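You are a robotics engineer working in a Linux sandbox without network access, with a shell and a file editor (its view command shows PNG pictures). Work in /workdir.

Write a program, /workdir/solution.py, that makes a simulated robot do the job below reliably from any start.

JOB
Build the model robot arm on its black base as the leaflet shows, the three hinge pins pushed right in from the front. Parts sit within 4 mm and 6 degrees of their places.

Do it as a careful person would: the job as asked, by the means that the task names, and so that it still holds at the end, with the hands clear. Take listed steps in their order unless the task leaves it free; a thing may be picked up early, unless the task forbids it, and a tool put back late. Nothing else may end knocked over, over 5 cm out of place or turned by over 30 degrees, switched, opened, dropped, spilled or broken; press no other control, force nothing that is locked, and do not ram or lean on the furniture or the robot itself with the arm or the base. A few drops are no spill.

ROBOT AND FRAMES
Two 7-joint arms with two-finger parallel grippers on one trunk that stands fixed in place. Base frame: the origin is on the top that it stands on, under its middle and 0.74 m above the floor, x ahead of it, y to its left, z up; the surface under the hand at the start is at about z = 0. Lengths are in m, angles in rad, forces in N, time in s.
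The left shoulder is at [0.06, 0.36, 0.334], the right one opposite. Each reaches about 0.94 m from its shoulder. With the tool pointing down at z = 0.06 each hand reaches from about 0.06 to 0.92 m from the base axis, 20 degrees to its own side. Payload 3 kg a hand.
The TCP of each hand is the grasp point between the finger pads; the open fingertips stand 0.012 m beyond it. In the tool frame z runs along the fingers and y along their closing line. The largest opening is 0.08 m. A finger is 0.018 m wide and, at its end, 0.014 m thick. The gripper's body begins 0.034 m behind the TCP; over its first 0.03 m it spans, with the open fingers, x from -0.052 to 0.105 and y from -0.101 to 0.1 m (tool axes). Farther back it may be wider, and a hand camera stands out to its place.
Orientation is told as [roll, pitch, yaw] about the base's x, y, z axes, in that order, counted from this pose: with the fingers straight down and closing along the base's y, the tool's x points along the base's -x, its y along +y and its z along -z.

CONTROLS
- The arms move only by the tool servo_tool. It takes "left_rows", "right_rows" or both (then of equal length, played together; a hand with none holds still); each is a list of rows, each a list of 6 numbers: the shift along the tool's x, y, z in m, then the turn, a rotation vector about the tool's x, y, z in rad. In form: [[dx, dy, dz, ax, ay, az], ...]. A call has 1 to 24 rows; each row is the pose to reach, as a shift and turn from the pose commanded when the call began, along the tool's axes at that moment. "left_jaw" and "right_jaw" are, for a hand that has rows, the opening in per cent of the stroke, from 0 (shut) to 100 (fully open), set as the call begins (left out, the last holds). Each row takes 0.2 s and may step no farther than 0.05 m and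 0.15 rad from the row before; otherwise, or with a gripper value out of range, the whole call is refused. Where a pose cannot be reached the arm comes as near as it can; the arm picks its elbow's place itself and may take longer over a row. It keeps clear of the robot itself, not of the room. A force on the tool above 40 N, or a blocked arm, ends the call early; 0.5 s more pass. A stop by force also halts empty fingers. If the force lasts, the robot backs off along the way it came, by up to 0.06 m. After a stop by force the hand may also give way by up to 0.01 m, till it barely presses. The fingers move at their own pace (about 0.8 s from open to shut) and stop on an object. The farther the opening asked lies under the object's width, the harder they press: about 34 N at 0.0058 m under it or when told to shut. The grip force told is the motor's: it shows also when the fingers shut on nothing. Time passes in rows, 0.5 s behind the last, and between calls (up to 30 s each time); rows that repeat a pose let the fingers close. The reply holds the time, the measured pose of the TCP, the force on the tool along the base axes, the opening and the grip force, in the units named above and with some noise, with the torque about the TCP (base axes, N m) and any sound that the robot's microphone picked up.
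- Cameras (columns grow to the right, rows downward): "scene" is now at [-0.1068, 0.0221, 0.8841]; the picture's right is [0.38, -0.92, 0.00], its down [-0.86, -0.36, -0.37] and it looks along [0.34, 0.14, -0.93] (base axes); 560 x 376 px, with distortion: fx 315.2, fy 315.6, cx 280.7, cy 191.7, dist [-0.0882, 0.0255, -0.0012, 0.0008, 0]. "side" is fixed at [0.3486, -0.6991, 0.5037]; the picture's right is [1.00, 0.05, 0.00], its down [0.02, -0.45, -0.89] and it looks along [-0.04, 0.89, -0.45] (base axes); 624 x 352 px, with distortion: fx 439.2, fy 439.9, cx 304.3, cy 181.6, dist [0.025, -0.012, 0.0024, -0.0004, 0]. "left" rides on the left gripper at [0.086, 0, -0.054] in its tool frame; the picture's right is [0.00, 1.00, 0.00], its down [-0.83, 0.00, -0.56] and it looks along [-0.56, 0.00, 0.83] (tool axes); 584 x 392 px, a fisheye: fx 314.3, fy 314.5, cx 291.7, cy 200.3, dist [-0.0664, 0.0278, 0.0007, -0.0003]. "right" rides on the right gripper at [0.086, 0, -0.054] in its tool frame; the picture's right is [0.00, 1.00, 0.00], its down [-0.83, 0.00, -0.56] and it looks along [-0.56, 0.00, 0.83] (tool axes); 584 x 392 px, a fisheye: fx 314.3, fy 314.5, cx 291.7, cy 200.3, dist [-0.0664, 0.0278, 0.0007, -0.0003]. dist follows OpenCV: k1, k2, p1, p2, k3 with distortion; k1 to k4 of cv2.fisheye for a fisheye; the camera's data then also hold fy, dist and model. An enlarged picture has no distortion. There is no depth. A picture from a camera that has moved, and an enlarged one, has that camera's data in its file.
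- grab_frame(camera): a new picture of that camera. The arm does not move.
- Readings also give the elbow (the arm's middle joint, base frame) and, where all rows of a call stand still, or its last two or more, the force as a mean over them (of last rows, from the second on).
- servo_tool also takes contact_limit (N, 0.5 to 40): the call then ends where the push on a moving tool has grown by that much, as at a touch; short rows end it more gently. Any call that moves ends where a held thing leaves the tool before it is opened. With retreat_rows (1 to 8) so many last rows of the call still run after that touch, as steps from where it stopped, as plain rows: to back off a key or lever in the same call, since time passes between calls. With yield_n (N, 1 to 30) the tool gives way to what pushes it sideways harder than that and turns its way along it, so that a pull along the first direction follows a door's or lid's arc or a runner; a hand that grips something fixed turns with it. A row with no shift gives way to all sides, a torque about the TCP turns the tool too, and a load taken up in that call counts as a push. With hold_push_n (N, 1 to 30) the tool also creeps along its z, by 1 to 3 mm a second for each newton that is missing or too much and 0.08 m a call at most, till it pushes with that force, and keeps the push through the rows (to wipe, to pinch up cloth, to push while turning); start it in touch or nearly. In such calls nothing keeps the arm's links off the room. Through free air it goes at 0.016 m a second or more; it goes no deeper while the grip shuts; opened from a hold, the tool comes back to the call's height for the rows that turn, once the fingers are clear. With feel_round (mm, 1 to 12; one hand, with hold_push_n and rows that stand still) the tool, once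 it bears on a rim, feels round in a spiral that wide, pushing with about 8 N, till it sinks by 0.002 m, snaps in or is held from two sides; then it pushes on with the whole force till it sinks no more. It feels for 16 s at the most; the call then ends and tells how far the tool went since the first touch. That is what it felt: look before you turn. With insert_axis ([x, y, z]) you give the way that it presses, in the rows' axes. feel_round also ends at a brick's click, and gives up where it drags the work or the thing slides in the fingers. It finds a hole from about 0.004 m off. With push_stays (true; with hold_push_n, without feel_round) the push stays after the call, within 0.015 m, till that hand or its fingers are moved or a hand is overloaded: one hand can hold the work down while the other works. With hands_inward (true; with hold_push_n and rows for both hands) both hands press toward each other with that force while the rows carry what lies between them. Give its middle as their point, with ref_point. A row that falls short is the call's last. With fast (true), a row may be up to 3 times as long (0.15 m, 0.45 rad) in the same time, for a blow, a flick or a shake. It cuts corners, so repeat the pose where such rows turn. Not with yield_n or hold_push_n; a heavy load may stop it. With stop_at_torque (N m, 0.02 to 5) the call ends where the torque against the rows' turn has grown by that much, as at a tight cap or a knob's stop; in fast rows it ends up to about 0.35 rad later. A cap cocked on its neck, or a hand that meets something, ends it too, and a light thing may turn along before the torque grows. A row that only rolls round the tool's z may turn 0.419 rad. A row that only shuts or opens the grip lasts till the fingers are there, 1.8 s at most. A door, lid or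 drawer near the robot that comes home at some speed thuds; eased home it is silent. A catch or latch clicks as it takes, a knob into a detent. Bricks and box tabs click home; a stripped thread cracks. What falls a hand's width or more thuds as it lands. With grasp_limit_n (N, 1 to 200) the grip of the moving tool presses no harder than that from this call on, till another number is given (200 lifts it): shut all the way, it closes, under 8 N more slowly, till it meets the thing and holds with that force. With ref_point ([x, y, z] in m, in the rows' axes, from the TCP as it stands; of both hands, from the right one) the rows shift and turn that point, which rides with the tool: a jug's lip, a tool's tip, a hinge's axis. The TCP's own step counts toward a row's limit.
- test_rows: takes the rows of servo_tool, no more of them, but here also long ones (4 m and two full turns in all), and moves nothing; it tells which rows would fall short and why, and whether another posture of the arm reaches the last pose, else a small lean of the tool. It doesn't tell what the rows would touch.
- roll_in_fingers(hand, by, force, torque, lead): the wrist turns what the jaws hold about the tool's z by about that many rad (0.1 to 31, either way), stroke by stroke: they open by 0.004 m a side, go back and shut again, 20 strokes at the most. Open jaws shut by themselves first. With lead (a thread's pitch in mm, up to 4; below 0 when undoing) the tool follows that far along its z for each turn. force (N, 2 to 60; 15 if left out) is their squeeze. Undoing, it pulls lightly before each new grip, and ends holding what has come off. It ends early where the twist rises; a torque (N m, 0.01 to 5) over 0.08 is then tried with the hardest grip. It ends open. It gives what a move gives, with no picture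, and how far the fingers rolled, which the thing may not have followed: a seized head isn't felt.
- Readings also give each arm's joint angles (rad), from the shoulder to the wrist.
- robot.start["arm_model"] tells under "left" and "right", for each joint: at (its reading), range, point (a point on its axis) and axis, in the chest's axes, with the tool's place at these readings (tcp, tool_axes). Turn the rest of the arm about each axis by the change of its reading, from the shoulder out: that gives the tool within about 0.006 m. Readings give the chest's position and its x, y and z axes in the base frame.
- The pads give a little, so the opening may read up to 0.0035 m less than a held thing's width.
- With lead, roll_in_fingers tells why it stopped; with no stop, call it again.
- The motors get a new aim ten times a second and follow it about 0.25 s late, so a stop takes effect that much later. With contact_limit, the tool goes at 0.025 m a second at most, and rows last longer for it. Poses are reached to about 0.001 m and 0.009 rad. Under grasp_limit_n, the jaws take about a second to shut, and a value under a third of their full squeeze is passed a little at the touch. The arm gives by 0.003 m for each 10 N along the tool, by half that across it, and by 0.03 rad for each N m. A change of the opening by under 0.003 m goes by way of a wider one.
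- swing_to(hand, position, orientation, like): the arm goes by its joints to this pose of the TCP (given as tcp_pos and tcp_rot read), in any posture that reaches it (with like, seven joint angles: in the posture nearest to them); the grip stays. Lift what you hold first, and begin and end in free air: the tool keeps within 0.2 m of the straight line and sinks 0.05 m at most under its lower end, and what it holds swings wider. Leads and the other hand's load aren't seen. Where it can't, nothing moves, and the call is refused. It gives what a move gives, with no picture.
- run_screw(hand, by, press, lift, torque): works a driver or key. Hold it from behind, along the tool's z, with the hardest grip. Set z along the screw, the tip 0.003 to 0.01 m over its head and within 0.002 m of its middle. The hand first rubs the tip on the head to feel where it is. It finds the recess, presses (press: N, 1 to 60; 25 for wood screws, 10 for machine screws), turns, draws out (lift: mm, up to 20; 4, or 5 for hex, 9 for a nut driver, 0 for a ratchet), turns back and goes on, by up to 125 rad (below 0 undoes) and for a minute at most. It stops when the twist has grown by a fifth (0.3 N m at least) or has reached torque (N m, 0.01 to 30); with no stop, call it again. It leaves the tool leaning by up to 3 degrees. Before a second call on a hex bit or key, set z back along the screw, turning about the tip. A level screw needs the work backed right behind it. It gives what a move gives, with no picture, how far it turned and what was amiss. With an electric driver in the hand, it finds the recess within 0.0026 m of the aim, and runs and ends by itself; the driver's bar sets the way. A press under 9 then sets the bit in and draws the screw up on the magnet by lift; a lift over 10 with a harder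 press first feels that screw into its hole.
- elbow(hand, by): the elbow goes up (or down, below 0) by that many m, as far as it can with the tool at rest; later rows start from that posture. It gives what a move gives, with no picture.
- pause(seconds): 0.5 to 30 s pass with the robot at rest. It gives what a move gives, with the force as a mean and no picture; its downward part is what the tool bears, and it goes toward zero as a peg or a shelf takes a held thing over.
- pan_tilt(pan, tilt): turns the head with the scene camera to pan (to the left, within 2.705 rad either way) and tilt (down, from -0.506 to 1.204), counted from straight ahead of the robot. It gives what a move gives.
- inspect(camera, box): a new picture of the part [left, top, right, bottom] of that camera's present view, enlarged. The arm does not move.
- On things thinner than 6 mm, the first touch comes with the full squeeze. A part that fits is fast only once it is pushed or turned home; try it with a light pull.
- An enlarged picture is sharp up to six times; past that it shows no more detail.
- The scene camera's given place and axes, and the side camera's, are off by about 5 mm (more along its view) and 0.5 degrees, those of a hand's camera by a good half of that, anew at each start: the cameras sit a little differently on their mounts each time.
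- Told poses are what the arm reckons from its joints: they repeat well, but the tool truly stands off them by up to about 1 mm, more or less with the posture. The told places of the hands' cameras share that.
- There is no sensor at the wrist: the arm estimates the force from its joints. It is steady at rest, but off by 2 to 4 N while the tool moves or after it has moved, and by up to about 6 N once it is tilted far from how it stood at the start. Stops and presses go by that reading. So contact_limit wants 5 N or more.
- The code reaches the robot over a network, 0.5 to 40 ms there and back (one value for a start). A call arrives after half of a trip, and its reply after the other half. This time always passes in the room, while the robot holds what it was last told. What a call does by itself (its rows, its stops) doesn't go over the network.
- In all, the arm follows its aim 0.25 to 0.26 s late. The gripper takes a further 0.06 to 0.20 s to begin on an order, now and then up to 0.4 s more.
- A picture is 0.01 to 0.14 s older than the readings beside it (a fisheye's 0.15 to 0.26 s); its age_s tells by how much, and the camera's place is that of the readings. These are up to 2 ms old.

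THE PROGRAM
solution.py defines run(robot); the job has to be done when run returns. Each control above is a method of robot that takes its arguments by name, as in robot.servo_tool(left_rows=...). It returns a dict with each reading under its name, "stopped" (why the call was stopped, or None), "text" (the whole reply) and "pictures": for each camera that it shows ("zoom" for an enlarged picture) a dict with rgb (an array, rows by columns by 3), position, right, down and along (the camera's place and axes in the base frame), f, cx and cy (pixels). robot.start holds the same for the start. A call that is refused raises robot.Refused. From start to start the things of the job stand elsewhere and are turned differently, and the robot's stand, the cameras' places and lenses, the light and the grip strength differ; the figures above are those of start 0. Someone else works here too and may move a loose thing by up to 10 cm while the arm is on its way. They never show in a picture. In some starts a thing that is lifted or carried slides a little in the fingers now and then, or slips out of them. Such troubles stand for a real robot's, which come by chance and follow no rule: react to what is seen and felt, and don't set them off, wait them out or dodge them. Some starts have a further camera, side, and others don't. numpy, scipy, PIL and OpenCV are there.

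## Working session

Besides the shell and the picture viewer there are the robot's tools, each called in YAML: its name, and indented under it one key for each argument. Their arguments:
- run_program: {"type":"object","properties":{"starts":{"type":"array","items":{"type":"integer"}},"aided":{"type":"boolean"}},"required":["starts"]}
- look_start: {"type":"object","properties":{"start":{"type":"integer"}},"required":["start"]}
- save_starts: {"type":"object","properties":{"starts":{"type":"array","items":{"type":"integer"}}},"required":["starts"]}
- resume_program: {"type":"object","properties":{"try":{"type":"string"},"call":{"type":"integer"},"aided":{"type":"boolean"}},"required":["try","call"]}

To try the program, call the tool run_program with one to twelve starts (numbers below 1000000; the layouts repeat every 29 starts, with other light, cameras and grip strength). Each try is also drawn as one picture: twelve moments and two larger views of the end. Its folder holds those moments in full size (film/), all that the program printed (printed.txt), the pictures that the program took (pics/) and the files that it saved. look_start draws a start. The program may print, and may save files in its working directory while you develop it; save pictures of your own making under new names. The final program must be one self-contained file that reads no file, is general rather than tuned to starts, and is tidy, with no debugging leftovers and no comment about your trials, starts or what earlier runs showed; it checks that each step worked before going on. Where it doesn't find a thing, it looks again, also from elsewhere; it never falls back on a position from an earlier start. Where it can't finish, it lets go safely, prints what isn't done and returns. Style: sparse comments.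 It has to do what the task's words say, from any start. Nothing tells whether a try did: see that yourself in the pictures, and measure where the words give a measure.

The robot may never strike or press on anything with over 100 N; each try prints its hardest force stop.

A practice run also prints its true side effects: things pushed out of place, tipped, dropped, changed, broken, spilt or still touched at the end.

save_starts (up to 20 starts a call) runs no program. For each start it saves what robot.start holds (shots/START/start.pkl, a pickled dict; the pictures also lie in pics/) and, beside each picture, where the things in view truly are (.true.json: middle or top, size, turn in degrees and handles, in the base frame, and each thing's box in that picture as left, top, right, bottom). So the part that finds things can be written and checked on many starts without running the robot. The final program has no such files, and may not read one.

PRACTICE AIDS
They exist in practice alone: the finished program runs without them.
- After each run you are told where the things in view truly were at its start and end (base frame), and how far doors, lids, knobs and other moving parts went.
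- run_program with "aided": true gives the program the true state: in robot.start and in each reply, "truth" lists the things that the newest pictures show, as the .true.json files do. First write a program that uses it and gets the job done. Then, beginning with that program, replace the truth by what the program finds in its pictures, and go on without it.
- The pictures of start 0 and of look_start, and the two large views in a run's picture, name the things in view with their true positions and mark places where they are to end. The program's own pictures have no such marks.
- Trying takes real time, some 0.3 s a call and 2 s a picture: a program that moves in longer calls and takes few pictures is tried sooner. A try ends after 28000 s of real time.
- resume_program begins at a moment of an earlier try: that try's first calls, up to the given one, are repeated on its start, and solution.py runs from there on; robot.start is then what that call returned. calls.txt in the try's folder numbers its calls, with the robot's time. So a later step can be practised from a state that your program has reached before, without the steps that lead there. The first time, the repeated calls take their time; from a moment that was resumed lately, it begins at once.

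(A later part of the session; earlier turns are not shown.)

View /tmp/look.png

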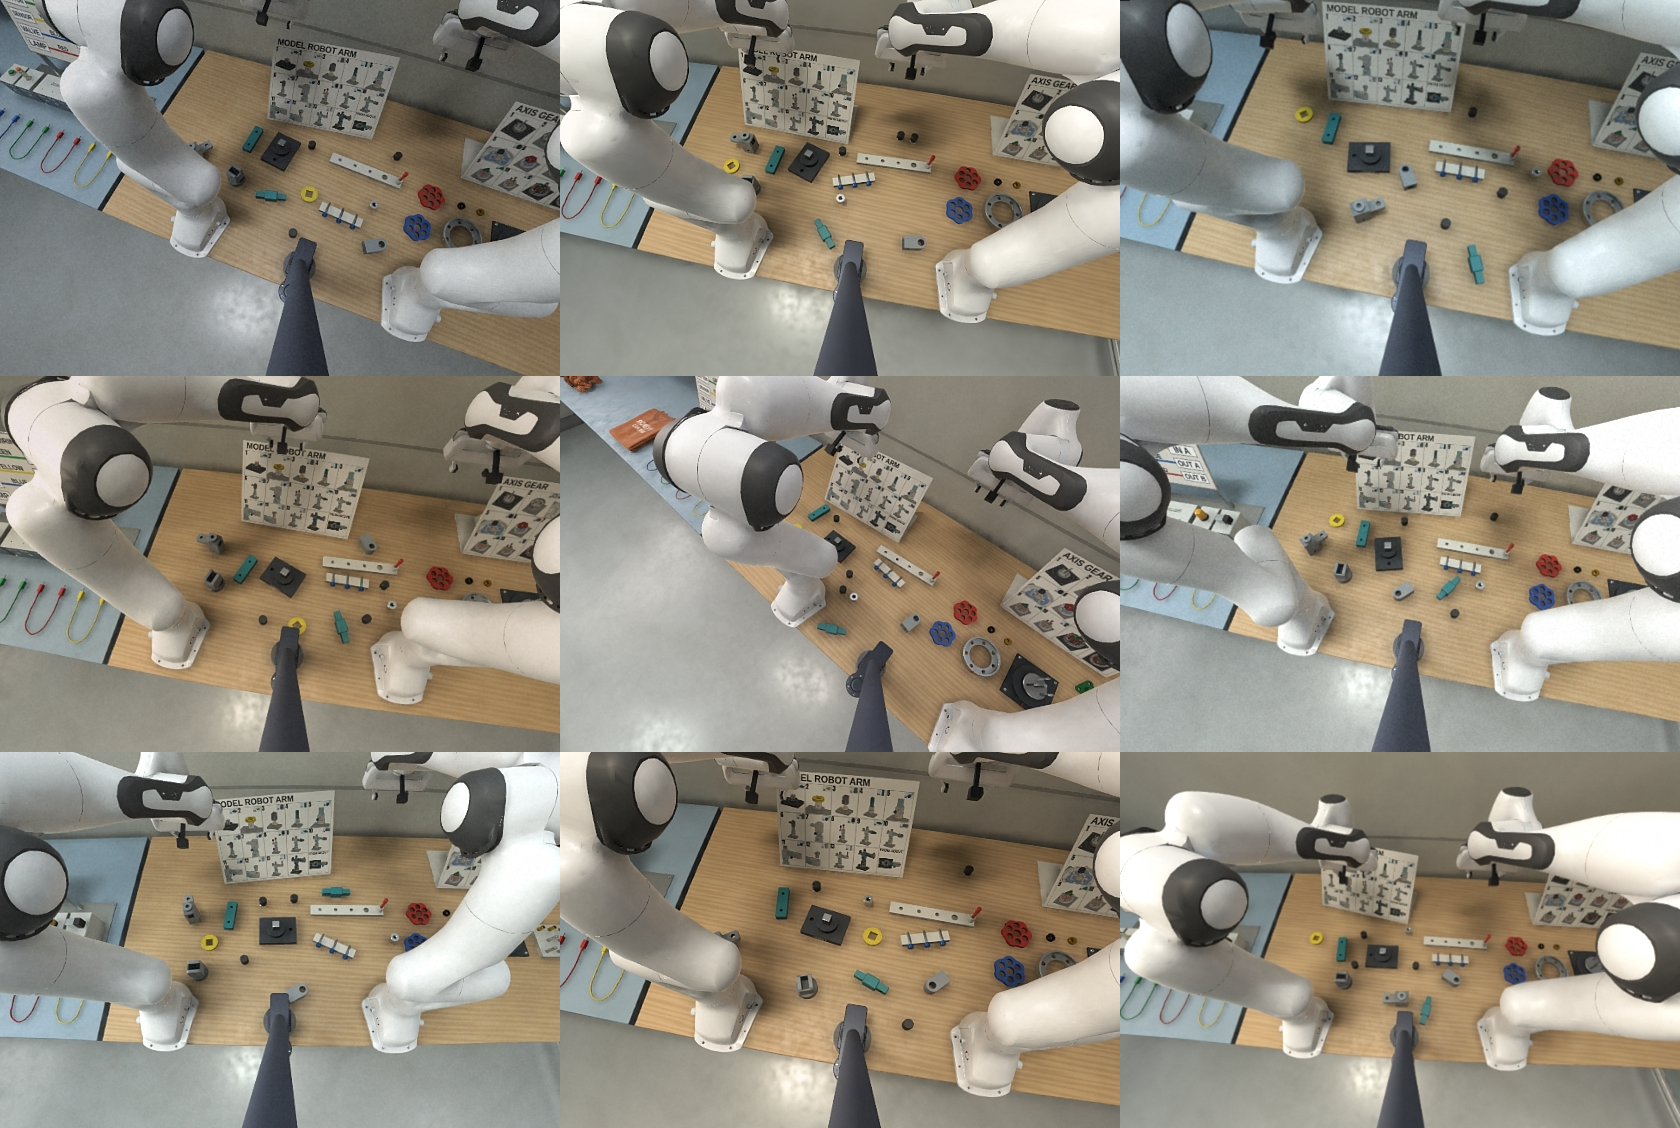

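```bash
cd /workdir; wc -l src/*.py dev/*.py; cat build.py; cat src/a_geom.py src/b_parts.py
```

```text
   266 src/a_geom.py
   134 src/b_parts.py
   189 src/c_vision.py
   165 src/d_body.py
   378 src/e_plan.py
   122 src/f_hand.py
   139 src/h_bench.py
   151 src/j_job.py
    20 dev/base.py
    46 dev/bundle.py
    56 dev/dims.py
    31 dev/feas.py
    31 dev/hooks.py
    32 dev/look.py
    30 dev/ov.py
    63 dev/refine.py
    16 dev/why.py
    38 dev/x_self.py
  1907 total
import glob,sys
dev=len(sys.argv)>1
text=''.join(open(f).read() for f in sorted(glob.glob('/workdir/src/*.py')))
if dev: text+='\n\n'+open('/workdir/dev/hooks.py').read()+''.join(open(f).read() for f in sys.argv[2:])
else: text=''.join(l for l in text.splitlines(True) if not l.rstrip().endswith('# dev'))
compile(text,'solution.py','exec'); open('/workdir/solution.py','w').write(text); print(len(text.splitlines()),'lines')
"""Builds the model robot arm of the leaflet: find a part, plan a grip, measure it in the hand, fit it, check it."""
import copy
import functools
import itertools

import cv2
import numpy as np
from scipy.linalg import block_diag
from scipy.spatial import ConvexHull
from scipy.spatial.transform import Rotation

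MM = 1e-3
DEG = np.pi / 180
EX, EY, EZ = np.eye(3)


# ---------------------------------------------------------------- geometry

def _plane_turn(angle, i, j):
    angle = np.asarray(angle, float)
    R = np.zeros(angle.shape + (3, 3))
    R[..., 3 - i - j, 3 - i - j] = 1
    R[..., i, i] = R[..., j, j] = np.cos(angle)
    R[..., j, i] = np.sin(angle)
    R[..., i, j] = -np.sin(angle)
    return R


def rx(angle):
    return _plane_turn(angle, 1, 2)


def ry(angle):
    return _plane_turn(angle, 2, 0)


def rz(angle):
    return _plane_turn(angle, 0, 1)


def unit(v):
    return v / (np.linalg.norm(v, axis=-1, keepdims=True) + 1e-12)


def dot(a, b):
    return np.einsum("...i,...i->...", a, b)


def turn(rotvec):
    return cv2.Rodrigues(np.array(rotvec, float))[0]


def rotvec(R):
    sine = (R[..., [2, 0, 1], [1, 2, 0]] - R[..., [1, 2, 0], [2, 0, 1]]) / 2
    size = np.sqrt(dot(sine, sine)) + 1e-15
    angle = np.arctan2(size, (np.einsum("...ii", R) - 1) / 2)
    return Rotation.from_matrix(R).as_rotvec() if angle.max() > 3 else sine * (angle / size)[..., None]


def swing_between(a, b):
    axis = np.cross(a, b)
    if np.linalg.norm(axis) < 1e-9:
        axis = np.cross(a, np.eye(3)[np.argmin(abs(a))])
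    return turn(unit(axis) * np.arccos(np.clip(a @ b, -1, 1)))


def pose(R=None, p=(0, 0, 0)):
    T = np.eye(4)
    if R is not None:
        T[:3, :3] = R
    T[:3, 3] = p
    return T


def inv(T):
    return pose(T[:3, :3].T, -T[:3, :3].T @ T[:3, 3])


def apply(T, points):
    return points @ T[:3, :3].T + T[:3, 3]


def shifted(T, v):
    return pose(T[:3, :3], T[:3, 3] + v)


def twisted(T, twist, about):
    R = turn(twist[3:])
    return pose(R @ T[:3, :3], about + R @ (T[:3, 3] - about) + twist[:3])


def twist_to(A, B, about):
    """The twist about a point that takes pose A to pose B."""
    D = B @ inv(A)
    return np.r_[apply(D, about) - about, rotvec(D[:3, :3])]


def blend(A, B, t):
    R = A[:3, :3] @ turn(t * rotvec(A[:3, :3].T @ B[:3, :3]))
    return pose(R, A[:3, 3] + t * (B[:3, 3] - A[:3, 3]))


def gap(A, B):
    return np.linalg.norm(A[:3, 3] - B[:3, 3]), np.linalg.norm(rotvec(A[:3, :3].T @ B[:3, :3]))


def heading(T):
    return np.arctan2(T[1, 0], T[0, 0])


# ---------------------------------------------------------------- shapes (given in mm)

class Solid:
    """A convex piece of a part."""

    def __init__(self, corners, colour=None, bevel=0.0, rounding=0.0):
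        self.colour, self.bevel, self.rounding = colour, bevel * MM, rounding * MM
        self.hull = ConvexHull(np.asarray(corners, float) * MM)
        self.corners = self.hull.points[self.hull.vertices]
        self.planes = self.hull.equations[np.unique(self.hull.equations.round(6), axis=0, return_index=True)[1]]
        self.middle = (self.corners.min(0) + self.corners.max(0)) / 2
        self.half = self.corners.max(0) - self.middle
        self.radius = np.linalg.norm(self.corners - self.middle, axis=1).max()

    def edges(self):
        hull = self.hull
        for i, (corners, others) in enumerate(zip(hull.simplices, hull.neighbors)):
            for k, j in enumerate(others):
                n1, n2 = hull.equations[i, :3], hull.equations[j, :3]
                if j > i and n1 @ n2 < 1 - 1e-6:
                    a, b = hull.points[np.delete(corners, k)]
                    yield a, b, n1, n2

    def hides(self, points, eye):
        ray = eye - points
        along = np.clip(dot(self.middle - points, ray) / dot(ray, ray), 0, 1)
        near = np.linalg.norm(points + along[:, None] * ray - self.middle, axis=1) < self.radius + MM
        out = points[near] @ self.planes[:, :3].T + self.planes[:, 3] - 0.08 * MM
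        rate = ray[near] @ self.planes[:, :3].T
        t = -out / np.where(abs(rate) < 1e-12, 1e-12, rate)
        hidden = np.zeros(len(points), bool)
        hidden[near] = np.where(rate < 0, t, 0).max(1, initial=0) < np.where(rate >= 0, t, 1).min(1, initial=1)
        return hidden

    def distance(self, points):
        return (points @ self.planes[:, :3].T + self.planes[:, 3]).max(-1)

    def skin(self, spacing):
        """Points spread evenly over the surface, corners first."""
        points = [self.corners]
        for a, b, _, _ in self.edges():
            points.append(np.linspace(a, b, int(np.linalg.norm(b - a) / spacing * 3) + 2))
        for a, b, c in self.hull.points[self.hull.simplices]:
            n = int(max(np.linalg.norm(b - a), np.linalg.norm(c - a)) / spacing * 2) + 2
            u, v = np.triu_indices(n)
            points.append(a + np.outer(u, b - a) / (n - 1) + np.outer(n - 1 - v, c - a) / (n - 1))
        points = np.vstack(points)
        return points[np.unique(np.floor(points / spacing + 0.37), axis=0, return_index=True)[1]]


def box(x, y, z, colour=None, bevel=0.0):
    x, y, z = (v if isinstance(v, tuple) else (-v, v) for v in (x, y, z))
    return Solid(list(itertools.product(x, y, z)), colour, bevel)


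def circle(radius, sides=40):
    a = (np.arange(sides) + 0.5) * 2 * np.pi / sides
    return radius * (1 + (np.pi / sides) ** 2 / 3) * np.c_[np.cos(a), np.sin(a)]


def rectangle(u, v, cut=0.0):
    (u0, u1), (v0, v1) = (w if isinstance(w, tuple) else (-w, w) for w in (u, v))
    if not cut:
        return np.array([(u0, v0), (u1, v0), (u1, v1), (u0, v1)], float)
    return np.array([(u0 + cut, v0), (u1 - cut, v0), (u1, v0 + cut), (u1, v1 - cut),
                     (u1 - cut, v1), (u0 + cut, v1), (u0, v1 - cut), (u0, v0 + cut)], float)


def lift(outline, axis, level):
    return np.insert(np.asarray(outline, float), axis, level, axis=1)


def prism(outline, axis, levels, colour=None, bevel=0.0):
    return Solid(np.vstack([lift(outline, axis, level) for level in levels]), colour, bevel)


def lathe(profile, colour=None, bevel=0.0, at=(0, 0)):
    corners = np.vstack([lift(circle(r) + at, 2, z) for r, z in profile])
    return Solid(corners, colour, bevel, max(r for r, _ in profile))


def mouth(outline, axis, level, side, hosts=(0,), steep=0.2):
    """The rim of a hole in the face of the host solids that looks along one axis."""
    return lift(outline, axis, level) * MM, side * np.eye(3)[axis], hosts, steep


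class Hider:
    """Convex solids that block the view."""

    def __init__(self, solids):
        self.solids = solids
        corners = np.vstack([s.corners for s in solids])
        self.corners = corners[ConvexHull(corners).vertices]
        self.middle = (corners.min(0) + corners.max(0)) / 2
        self.radius = np.linalg.norm(corners - self.middle, axis=1).max()

    def hides(self, points, eye):
        return np.any([s.hides(points, eye) for s in self.solids], axis=0)


class Shape(Hider):
    """Convex solids and hole rims, with points sampled along all their edges."""

    def __init__(self, solids, mouths=(), spacing=1.0 * MM):
        super().__init__(solids)
        self.mouths = mouths
        rows = []

        def add(a, b, n1, n2, bevel, hosts, steep, rim):
            length = np.linalg.norm(b - a)
            trim = bevel if length > 6 * MM else 0
            n = max(1, round((length - 2 * trim) / spacing))
            along = (b - a) / length
            points = a + along * (trim + (np.arange(n)[:, None] + 0.5) / n * (length - 2 * trim))
            rest = np.r_[along, n1, n2, bevel, sum(1 << h for h in hosts), steep, rim, length / n]
            rows.append(np.c_[points, np.tile(rest, (n, 1))])

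        for k, solid in enumerate(solids):
            for edge in solid.edges():
                add(*edge, solid.bevel, (k,), 0.12, -1)
        for k, (outline, normal, hosts, steep) in enumerate(mouths):
            for a, b in zip(outline, np.roll(outline, 1, axis=0)):
                add(a, b, normal, normal, 0.0, hosts, steep, k)
        rows = np.vstack(rows)
        hosts = rows[:, 13].astype(int)
        for k, solid in enumerate(solids):
            keep = (solid.distance(rows[:, :3]) > 0.08 * MM) | (hosts >> k & 1 > 0)
            rows, hosts = rows[keep], hosts[keep]
        self.points, self.tangent, self.n1, self.n2 = (rows[:, i:i + 3].copy() for i in (0, 3, 6, 9))
        self.bevel, self.steep, self.length = rows[:, 12], rows[:, 14], rows[:, 16]
        self.hosts, self.rim = hosts, rows[:, 15].astype(int)
        self.bend = dot(self.n1, self.n2)
        self.luck = (np.arange(len(rows)) * 0.6180339887) % 1

    def distance(self, points):
        return np.min([s.distance(points) for s in self.solids], axis=0)

    def outline(self, eye, spacing):
        """Edge points seen from eye: place, tangent, outward normal (zero on inner edges) and rim number."""
        i = np.flatnonzero(self.luck * spacing < self.length)
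        view = unit(eye - self.points[i])
        f1, f2 = dot(view, self.n1[i]), dot(view, self.n2[i])
        contour = f1 * f2 < 0
        inner = (np.minimum(f1, f2) > self.steep[i]) & ((self.bend[i] < 0.85) | (self.rim[i] >= 0))
        keep = contour | inner
        i, view, contour = i[keep], view[keep], contour[keep]
        mean = self.n1[i] + self.n2[i]
        across = unit(np.cross(self.tangent[i], view))
        across *= np.sign(dot(across, mean))[:, None]
        normal = np.where(contour[:, None], across, unit(mean))
        points = self.points[i] + self.bevel[i, None] * (normal - mean / (1 + self.bend[i, None]))
        seen = np.ones(len(i), bool)
        for k, solid in enumerate(self.solids):
            test = seen & (self.hosts[i] >> k & 1 == 0)
            seen[test] = ~solid.hides(self.points[i[test]], eye)
        return points[seen], self.tangent[i[seen]], (normal * contour[:, None])[seen], self.rim[i[seen]]


# ---------------------------------------------------------------- the kit and the leaflet

def at(x=0.0, y=0.0, z=0.0, R=None):
    return pose(R, np.array([x, y, z]) * MM)


def spins(n):
    return [pose(rz(2 * np.pi * k / n)) for k in range(n)]


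class Pinch:
    """A place on a part for the pads: middle (mm), closing axis, width (mm) and how unwelcome it is."""

    def __init__(self, middle, axis, width, cost=0.0):
        self.middle, self.axis, self.width, self.cost = np.array(middle) * MM, axis, width * MM, cost


class Kind:
    """A sort of part; turns are the ways it can be turned and still be the same."""

    def __init__(self, name, shape, turns=None, pinches=(), count=1):
        self.name, self.shape, self.pinches, self.count = name, shape, pinches, count
        self.round = turns is None
        self.turns = np.array(spins(24) if self.round else turns)

    def nearest(self, T, wanted):
        """The pose that is the same as T for this part and nearest to the wanted one."""
        if self.round:
            return pose(swing_between(wanted[:3, 2], T[:3, 2]) @ wanted[:3, :3], T[:3, 3])
        return max(T @ self.turns, key=lambda S: np.trace(S[:3, :3].T @ wanted[:3, :3]))


def cross_hole(x, z, half, hosts=(0,)):
    return [mouth(circle(4.6) + (x, z), 1, side * half, side, hosts) for side in (-1, 1)]


HALF_TURN_X, HALF_TURN_Y, HALF_TURN_Z = (pose(R(np.pi)) for R in (rx, ry, rz))

BASE = Kind("base", Shape(
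    [box((-72.2, 60), 50, (0, 17.9), "black", 0.6), lathe([(32.9, 17), (32.9, 35.6)], "black", 0.6),
     box(12, 12, (35, 64), "grey", 1.0)],
    [mouth(circle(6.55) + (-52.4, 0), 2, 17.9, 1)]), spins(1), [Pinch((0, 0, 52), EY, 24), Pinch((0, 0, 52), EX, 24)])

RING = Kind("dial ring", Shape(
    [lathe([(29.5, 0), (29.5, 10)], "yellow", 0.6)],
    [mouth(rectangle(12.5, 12.5), 2, 10, 1), mouth(rectangle(12.5, 12.5), 2, 0, -1)]), spins(4),
    [Pinch((0, 0, z), rz(a * DEG) @ EY, 59, cost + 0.1 * (a > 0))
     for z, cost in ((11, 0.0), (13.5, 0.5)) for a in range(0, 90, 15)])

TURRET = Kind("turret", Shape(
    [lathe([(31, 0), (31, 25.5)], "grey", 0.8), box(23, 20, (25, 64), "grey", 0.6)]
    + [prism([(-23, 25), (23, 25), (23, 64), (17, 70), (-17, 70), (-23, 64)], 1, (s * 10.4, s * 20), "grey", 0.6)
       for s in (-1, 1)],
    cross_hole(0, 50.3, 20, (1, 2, 3))
    + [mouth(rectangle(18.6, 10.6), 2, 64, 1, (1,)), mouth(rectangle(12.5, 12.5), 2, 0, -1)]), spins(2),
    [Pinch((0, 0, 54), EY, 40), Pinch((0, 0, 42), EY, 40, 0.2), Pinch((0, 0, 52), EX, 46, 0.1),
     Pinch((0, 0, 42), EX, 46, 0.3)])

LOWER_ARM = Kind("lower arm", Shape(
    [prism(rectangle(18, 55.2, 2.1), 1, (-10, 10), "teal", 1.0)], cross_hole(0, 31.1, 10) + cross_hole(0, -31.1, 10)),
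    [np.eye(4), HALF_TURN_X, HALF_TURN_Y, HALF_TURN_Z],
    [Pinch((0, y, z), EX, 36, cost) for z, cost in ((40, 0.0), (28, 0.1), (16, 0.3)) for y in (-4, 4)]
    + [Pinch((0, 0, 42), EY, 20, 0.2), Pinch((0, 0, 20), EY, 20, 0.4)])

ELBOW = Kind("elbow housing", Shape(
    [box(24, 20, (5, 78), "grey", 0.6), lathe([(16, 77), (16, 90)], "grey", 0.8),
     prism([(-23, -16), (-23, 16), (-66, 16), (-70, 12), (-70, -12), (-66, -16)], 2, (42, 56), "grey", 1.0)]
    + [prism([(-24, 5), (-19, 0), (19, 0), (24, 5), (24, 9), (-24, 9)], 1, (s * 10.4, s * 20), "grey", 0.6)
       for s in (-1, 1)],
    cross_hole(0, 18, 20) + [mouth(circle(6.6), 2, 90, 1, (1,)), mouth(circle(6.6) + (-53.1, 0), 2, 56, 1, (2,)),
                             mouth(rectangle(10.3, (49.9, 70.3)), 0, 24, 1), mouth(rectangle(18.6, 10.6), 2, 5, -1)]),
    spins(1),
    [Pinch((0, 0, 65), EY, 40), Pinch((0, 0, 52), EY, 40, 0.2), Pinch((0, 0, 36), EY, 40, 0.4),
     Pinch((0, -6, 27), EX, 48, 0.8), Pinch((0, 6, 27), EX, 48, 0.8)])

FOREARM = Kind("forearm", Shape(
    [box((-23.2, 20.8), 16, 16, "teal", 3.5), box(53, 10, 10, "teal", 1.0)], cross_hole(36.7, 0, 10, (1,))),
    [np.eye(4), HALF_TURN_X],
    [Pinch((x, 0, 0), EY, 32, cost) for x, cost in ((8, 0.0), (0, 0.1))]
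    + [Pinch((42, 0, 0), EY, 20, 0.5), Pinch((8, 0, 0), EZ, 32, 0.5)])

WRIST = Kind("wrist housing", Shape(
    [prism(np.r_[circle(20) + (52, 0), [(0, 20), (0, -20)]], 2, (-18, 18), "grey", 0.6)],
    cross_hole(16, 0, 20) + [mouth(circle(10.5) + (54, 0), 2, 18 * s, s) for s in (-1, 1)]
    + [mouth(rectangle(10.3, 10.3), 0, 0, -1)]), [np.eye(4), HALF_TURN_X],
    [Pinch((38, 0, 0), EY, 40), Pinch((28, 0, 0), EY, 40, 0.1), Pinch((32, 0, 0), EZ, 36, 0.5)])

MOTOR = Kind("axis motor", Shape(
    [lathe([(14, 16.5), (14, 38), (12, 40)], "black"), lathe([(14, 10.1), (14, 16.5)], "metal", 0.4),
     lathe([(3.2, 0), (6, 2.4), (6, 11)], "metal")]),
    pinches=[Pinch((0, 0, 27), EY, 28), Pinch((0, 0, 34), EY, 28, 0.2)], count=3)

FLANGE = Kind("tool flange", Shape(
    [lathe([(15, 24.5), (15, 35.2), (14.2, 36)], "metal"), lathe([(8.5, 0), (10, 1.5), (10, 25)], "metal")],
    [mouth(circle(7.5), 2, 36, 1)]),
    pinches=[Pinch((0, 0, 35), EY, 30), Pinch((0, 0, 38.5), EY, 30, 0.2), Pinch((0, 0, 30), EY, 30, 0.5)])

PIN = Kind("hinge pin", Shape(
    [lathe([(8.9, 43.2), (8.9, 54.8), (7.7, 56)], "blue"), lathe([(1.4, 0), (4, 5), (4, 44)], "metal")]),
    pinches=[Pinch((0, 0, 54), EY, 18), Pinch((0, 0, 57), EY, 18, 0.3)], count=3)

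STYLUS = Kind("stylus", Shape(
    [lathe([(7, 66), (7, 82), (5, 84)], "red"), lathe([(1.5, 0), (5, 10), (5, 67)], "red")]),
    pinches=[Pinch((0, 0, 77), EY, 14), Pinch((0, 0, 80), EY, 14, 0.1)])

KIT = (BASE, RING, TURRET, LOWER_ARM, ELBOW, FOREARM, WRIST, MOTOR, FLANGE, PIN, STYLUS)


class Step:
    """A part's place on its host, the way it goes in (host's axes) and how deep (mm)."""

    def __init__(self, title, kind, host, place, way, depth):
        self.title, self.kind, self.host, self.place, self.way, self.depth = title, kind, host, place, way, depth * MM


FROM_FRONT = rx(np.pi / 2)
LEAFLET = (
    Step("dial ring", RING, BASE, at(z=36), -EZ, 28),
    Step("turret", TURRET, BASE, at(z=46), -EZ, 18),
    Step("lower arm", LOWER_ARM, TURRET, at(z=81.3), -EZ, 44),
    Step("shoulder pin", PIN, TURRET, at(0, 23, 50.3, FROM_FRONT), EY, 43),
    Step("elbow housing", ELBOW, LOWER_ARM, at(z=13.1), -EZ, 42),
    Step("elbow pin", PIN, ELBOW, at(0, 23, 18, FROM_FRONT), EY, 43),
    Step("base motor", MOTOR, BASE, at(-52.4, 0, 8), -EZ, 10),
    Step("shelf motor", MOTOR, ELBOW, at(-53.1, 0, 46), -EZ, 10),
    Step("top motor", MOTOR, ELBOW, at(0, 0, 80), -EZ, 10),
    Step("forearm", FOREARM, ELBOW, at(47.2, 0, 60), -EX, 30),
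    Step("wrist housing", WRIST, FOREARM, at(20.8), -EX, 32),
    Step("wrist pin", PIN, WRIST, at(16, 23, 0, FROM_FRONT), EY, 43),
    Step("tool flange", FLANGE, WRIST, at(54, 0, -6.5), -EZ, 24.5),
    Step("stylus", STYLUS, FLANGE, at(z=-30), -EZ, 66),
)
```

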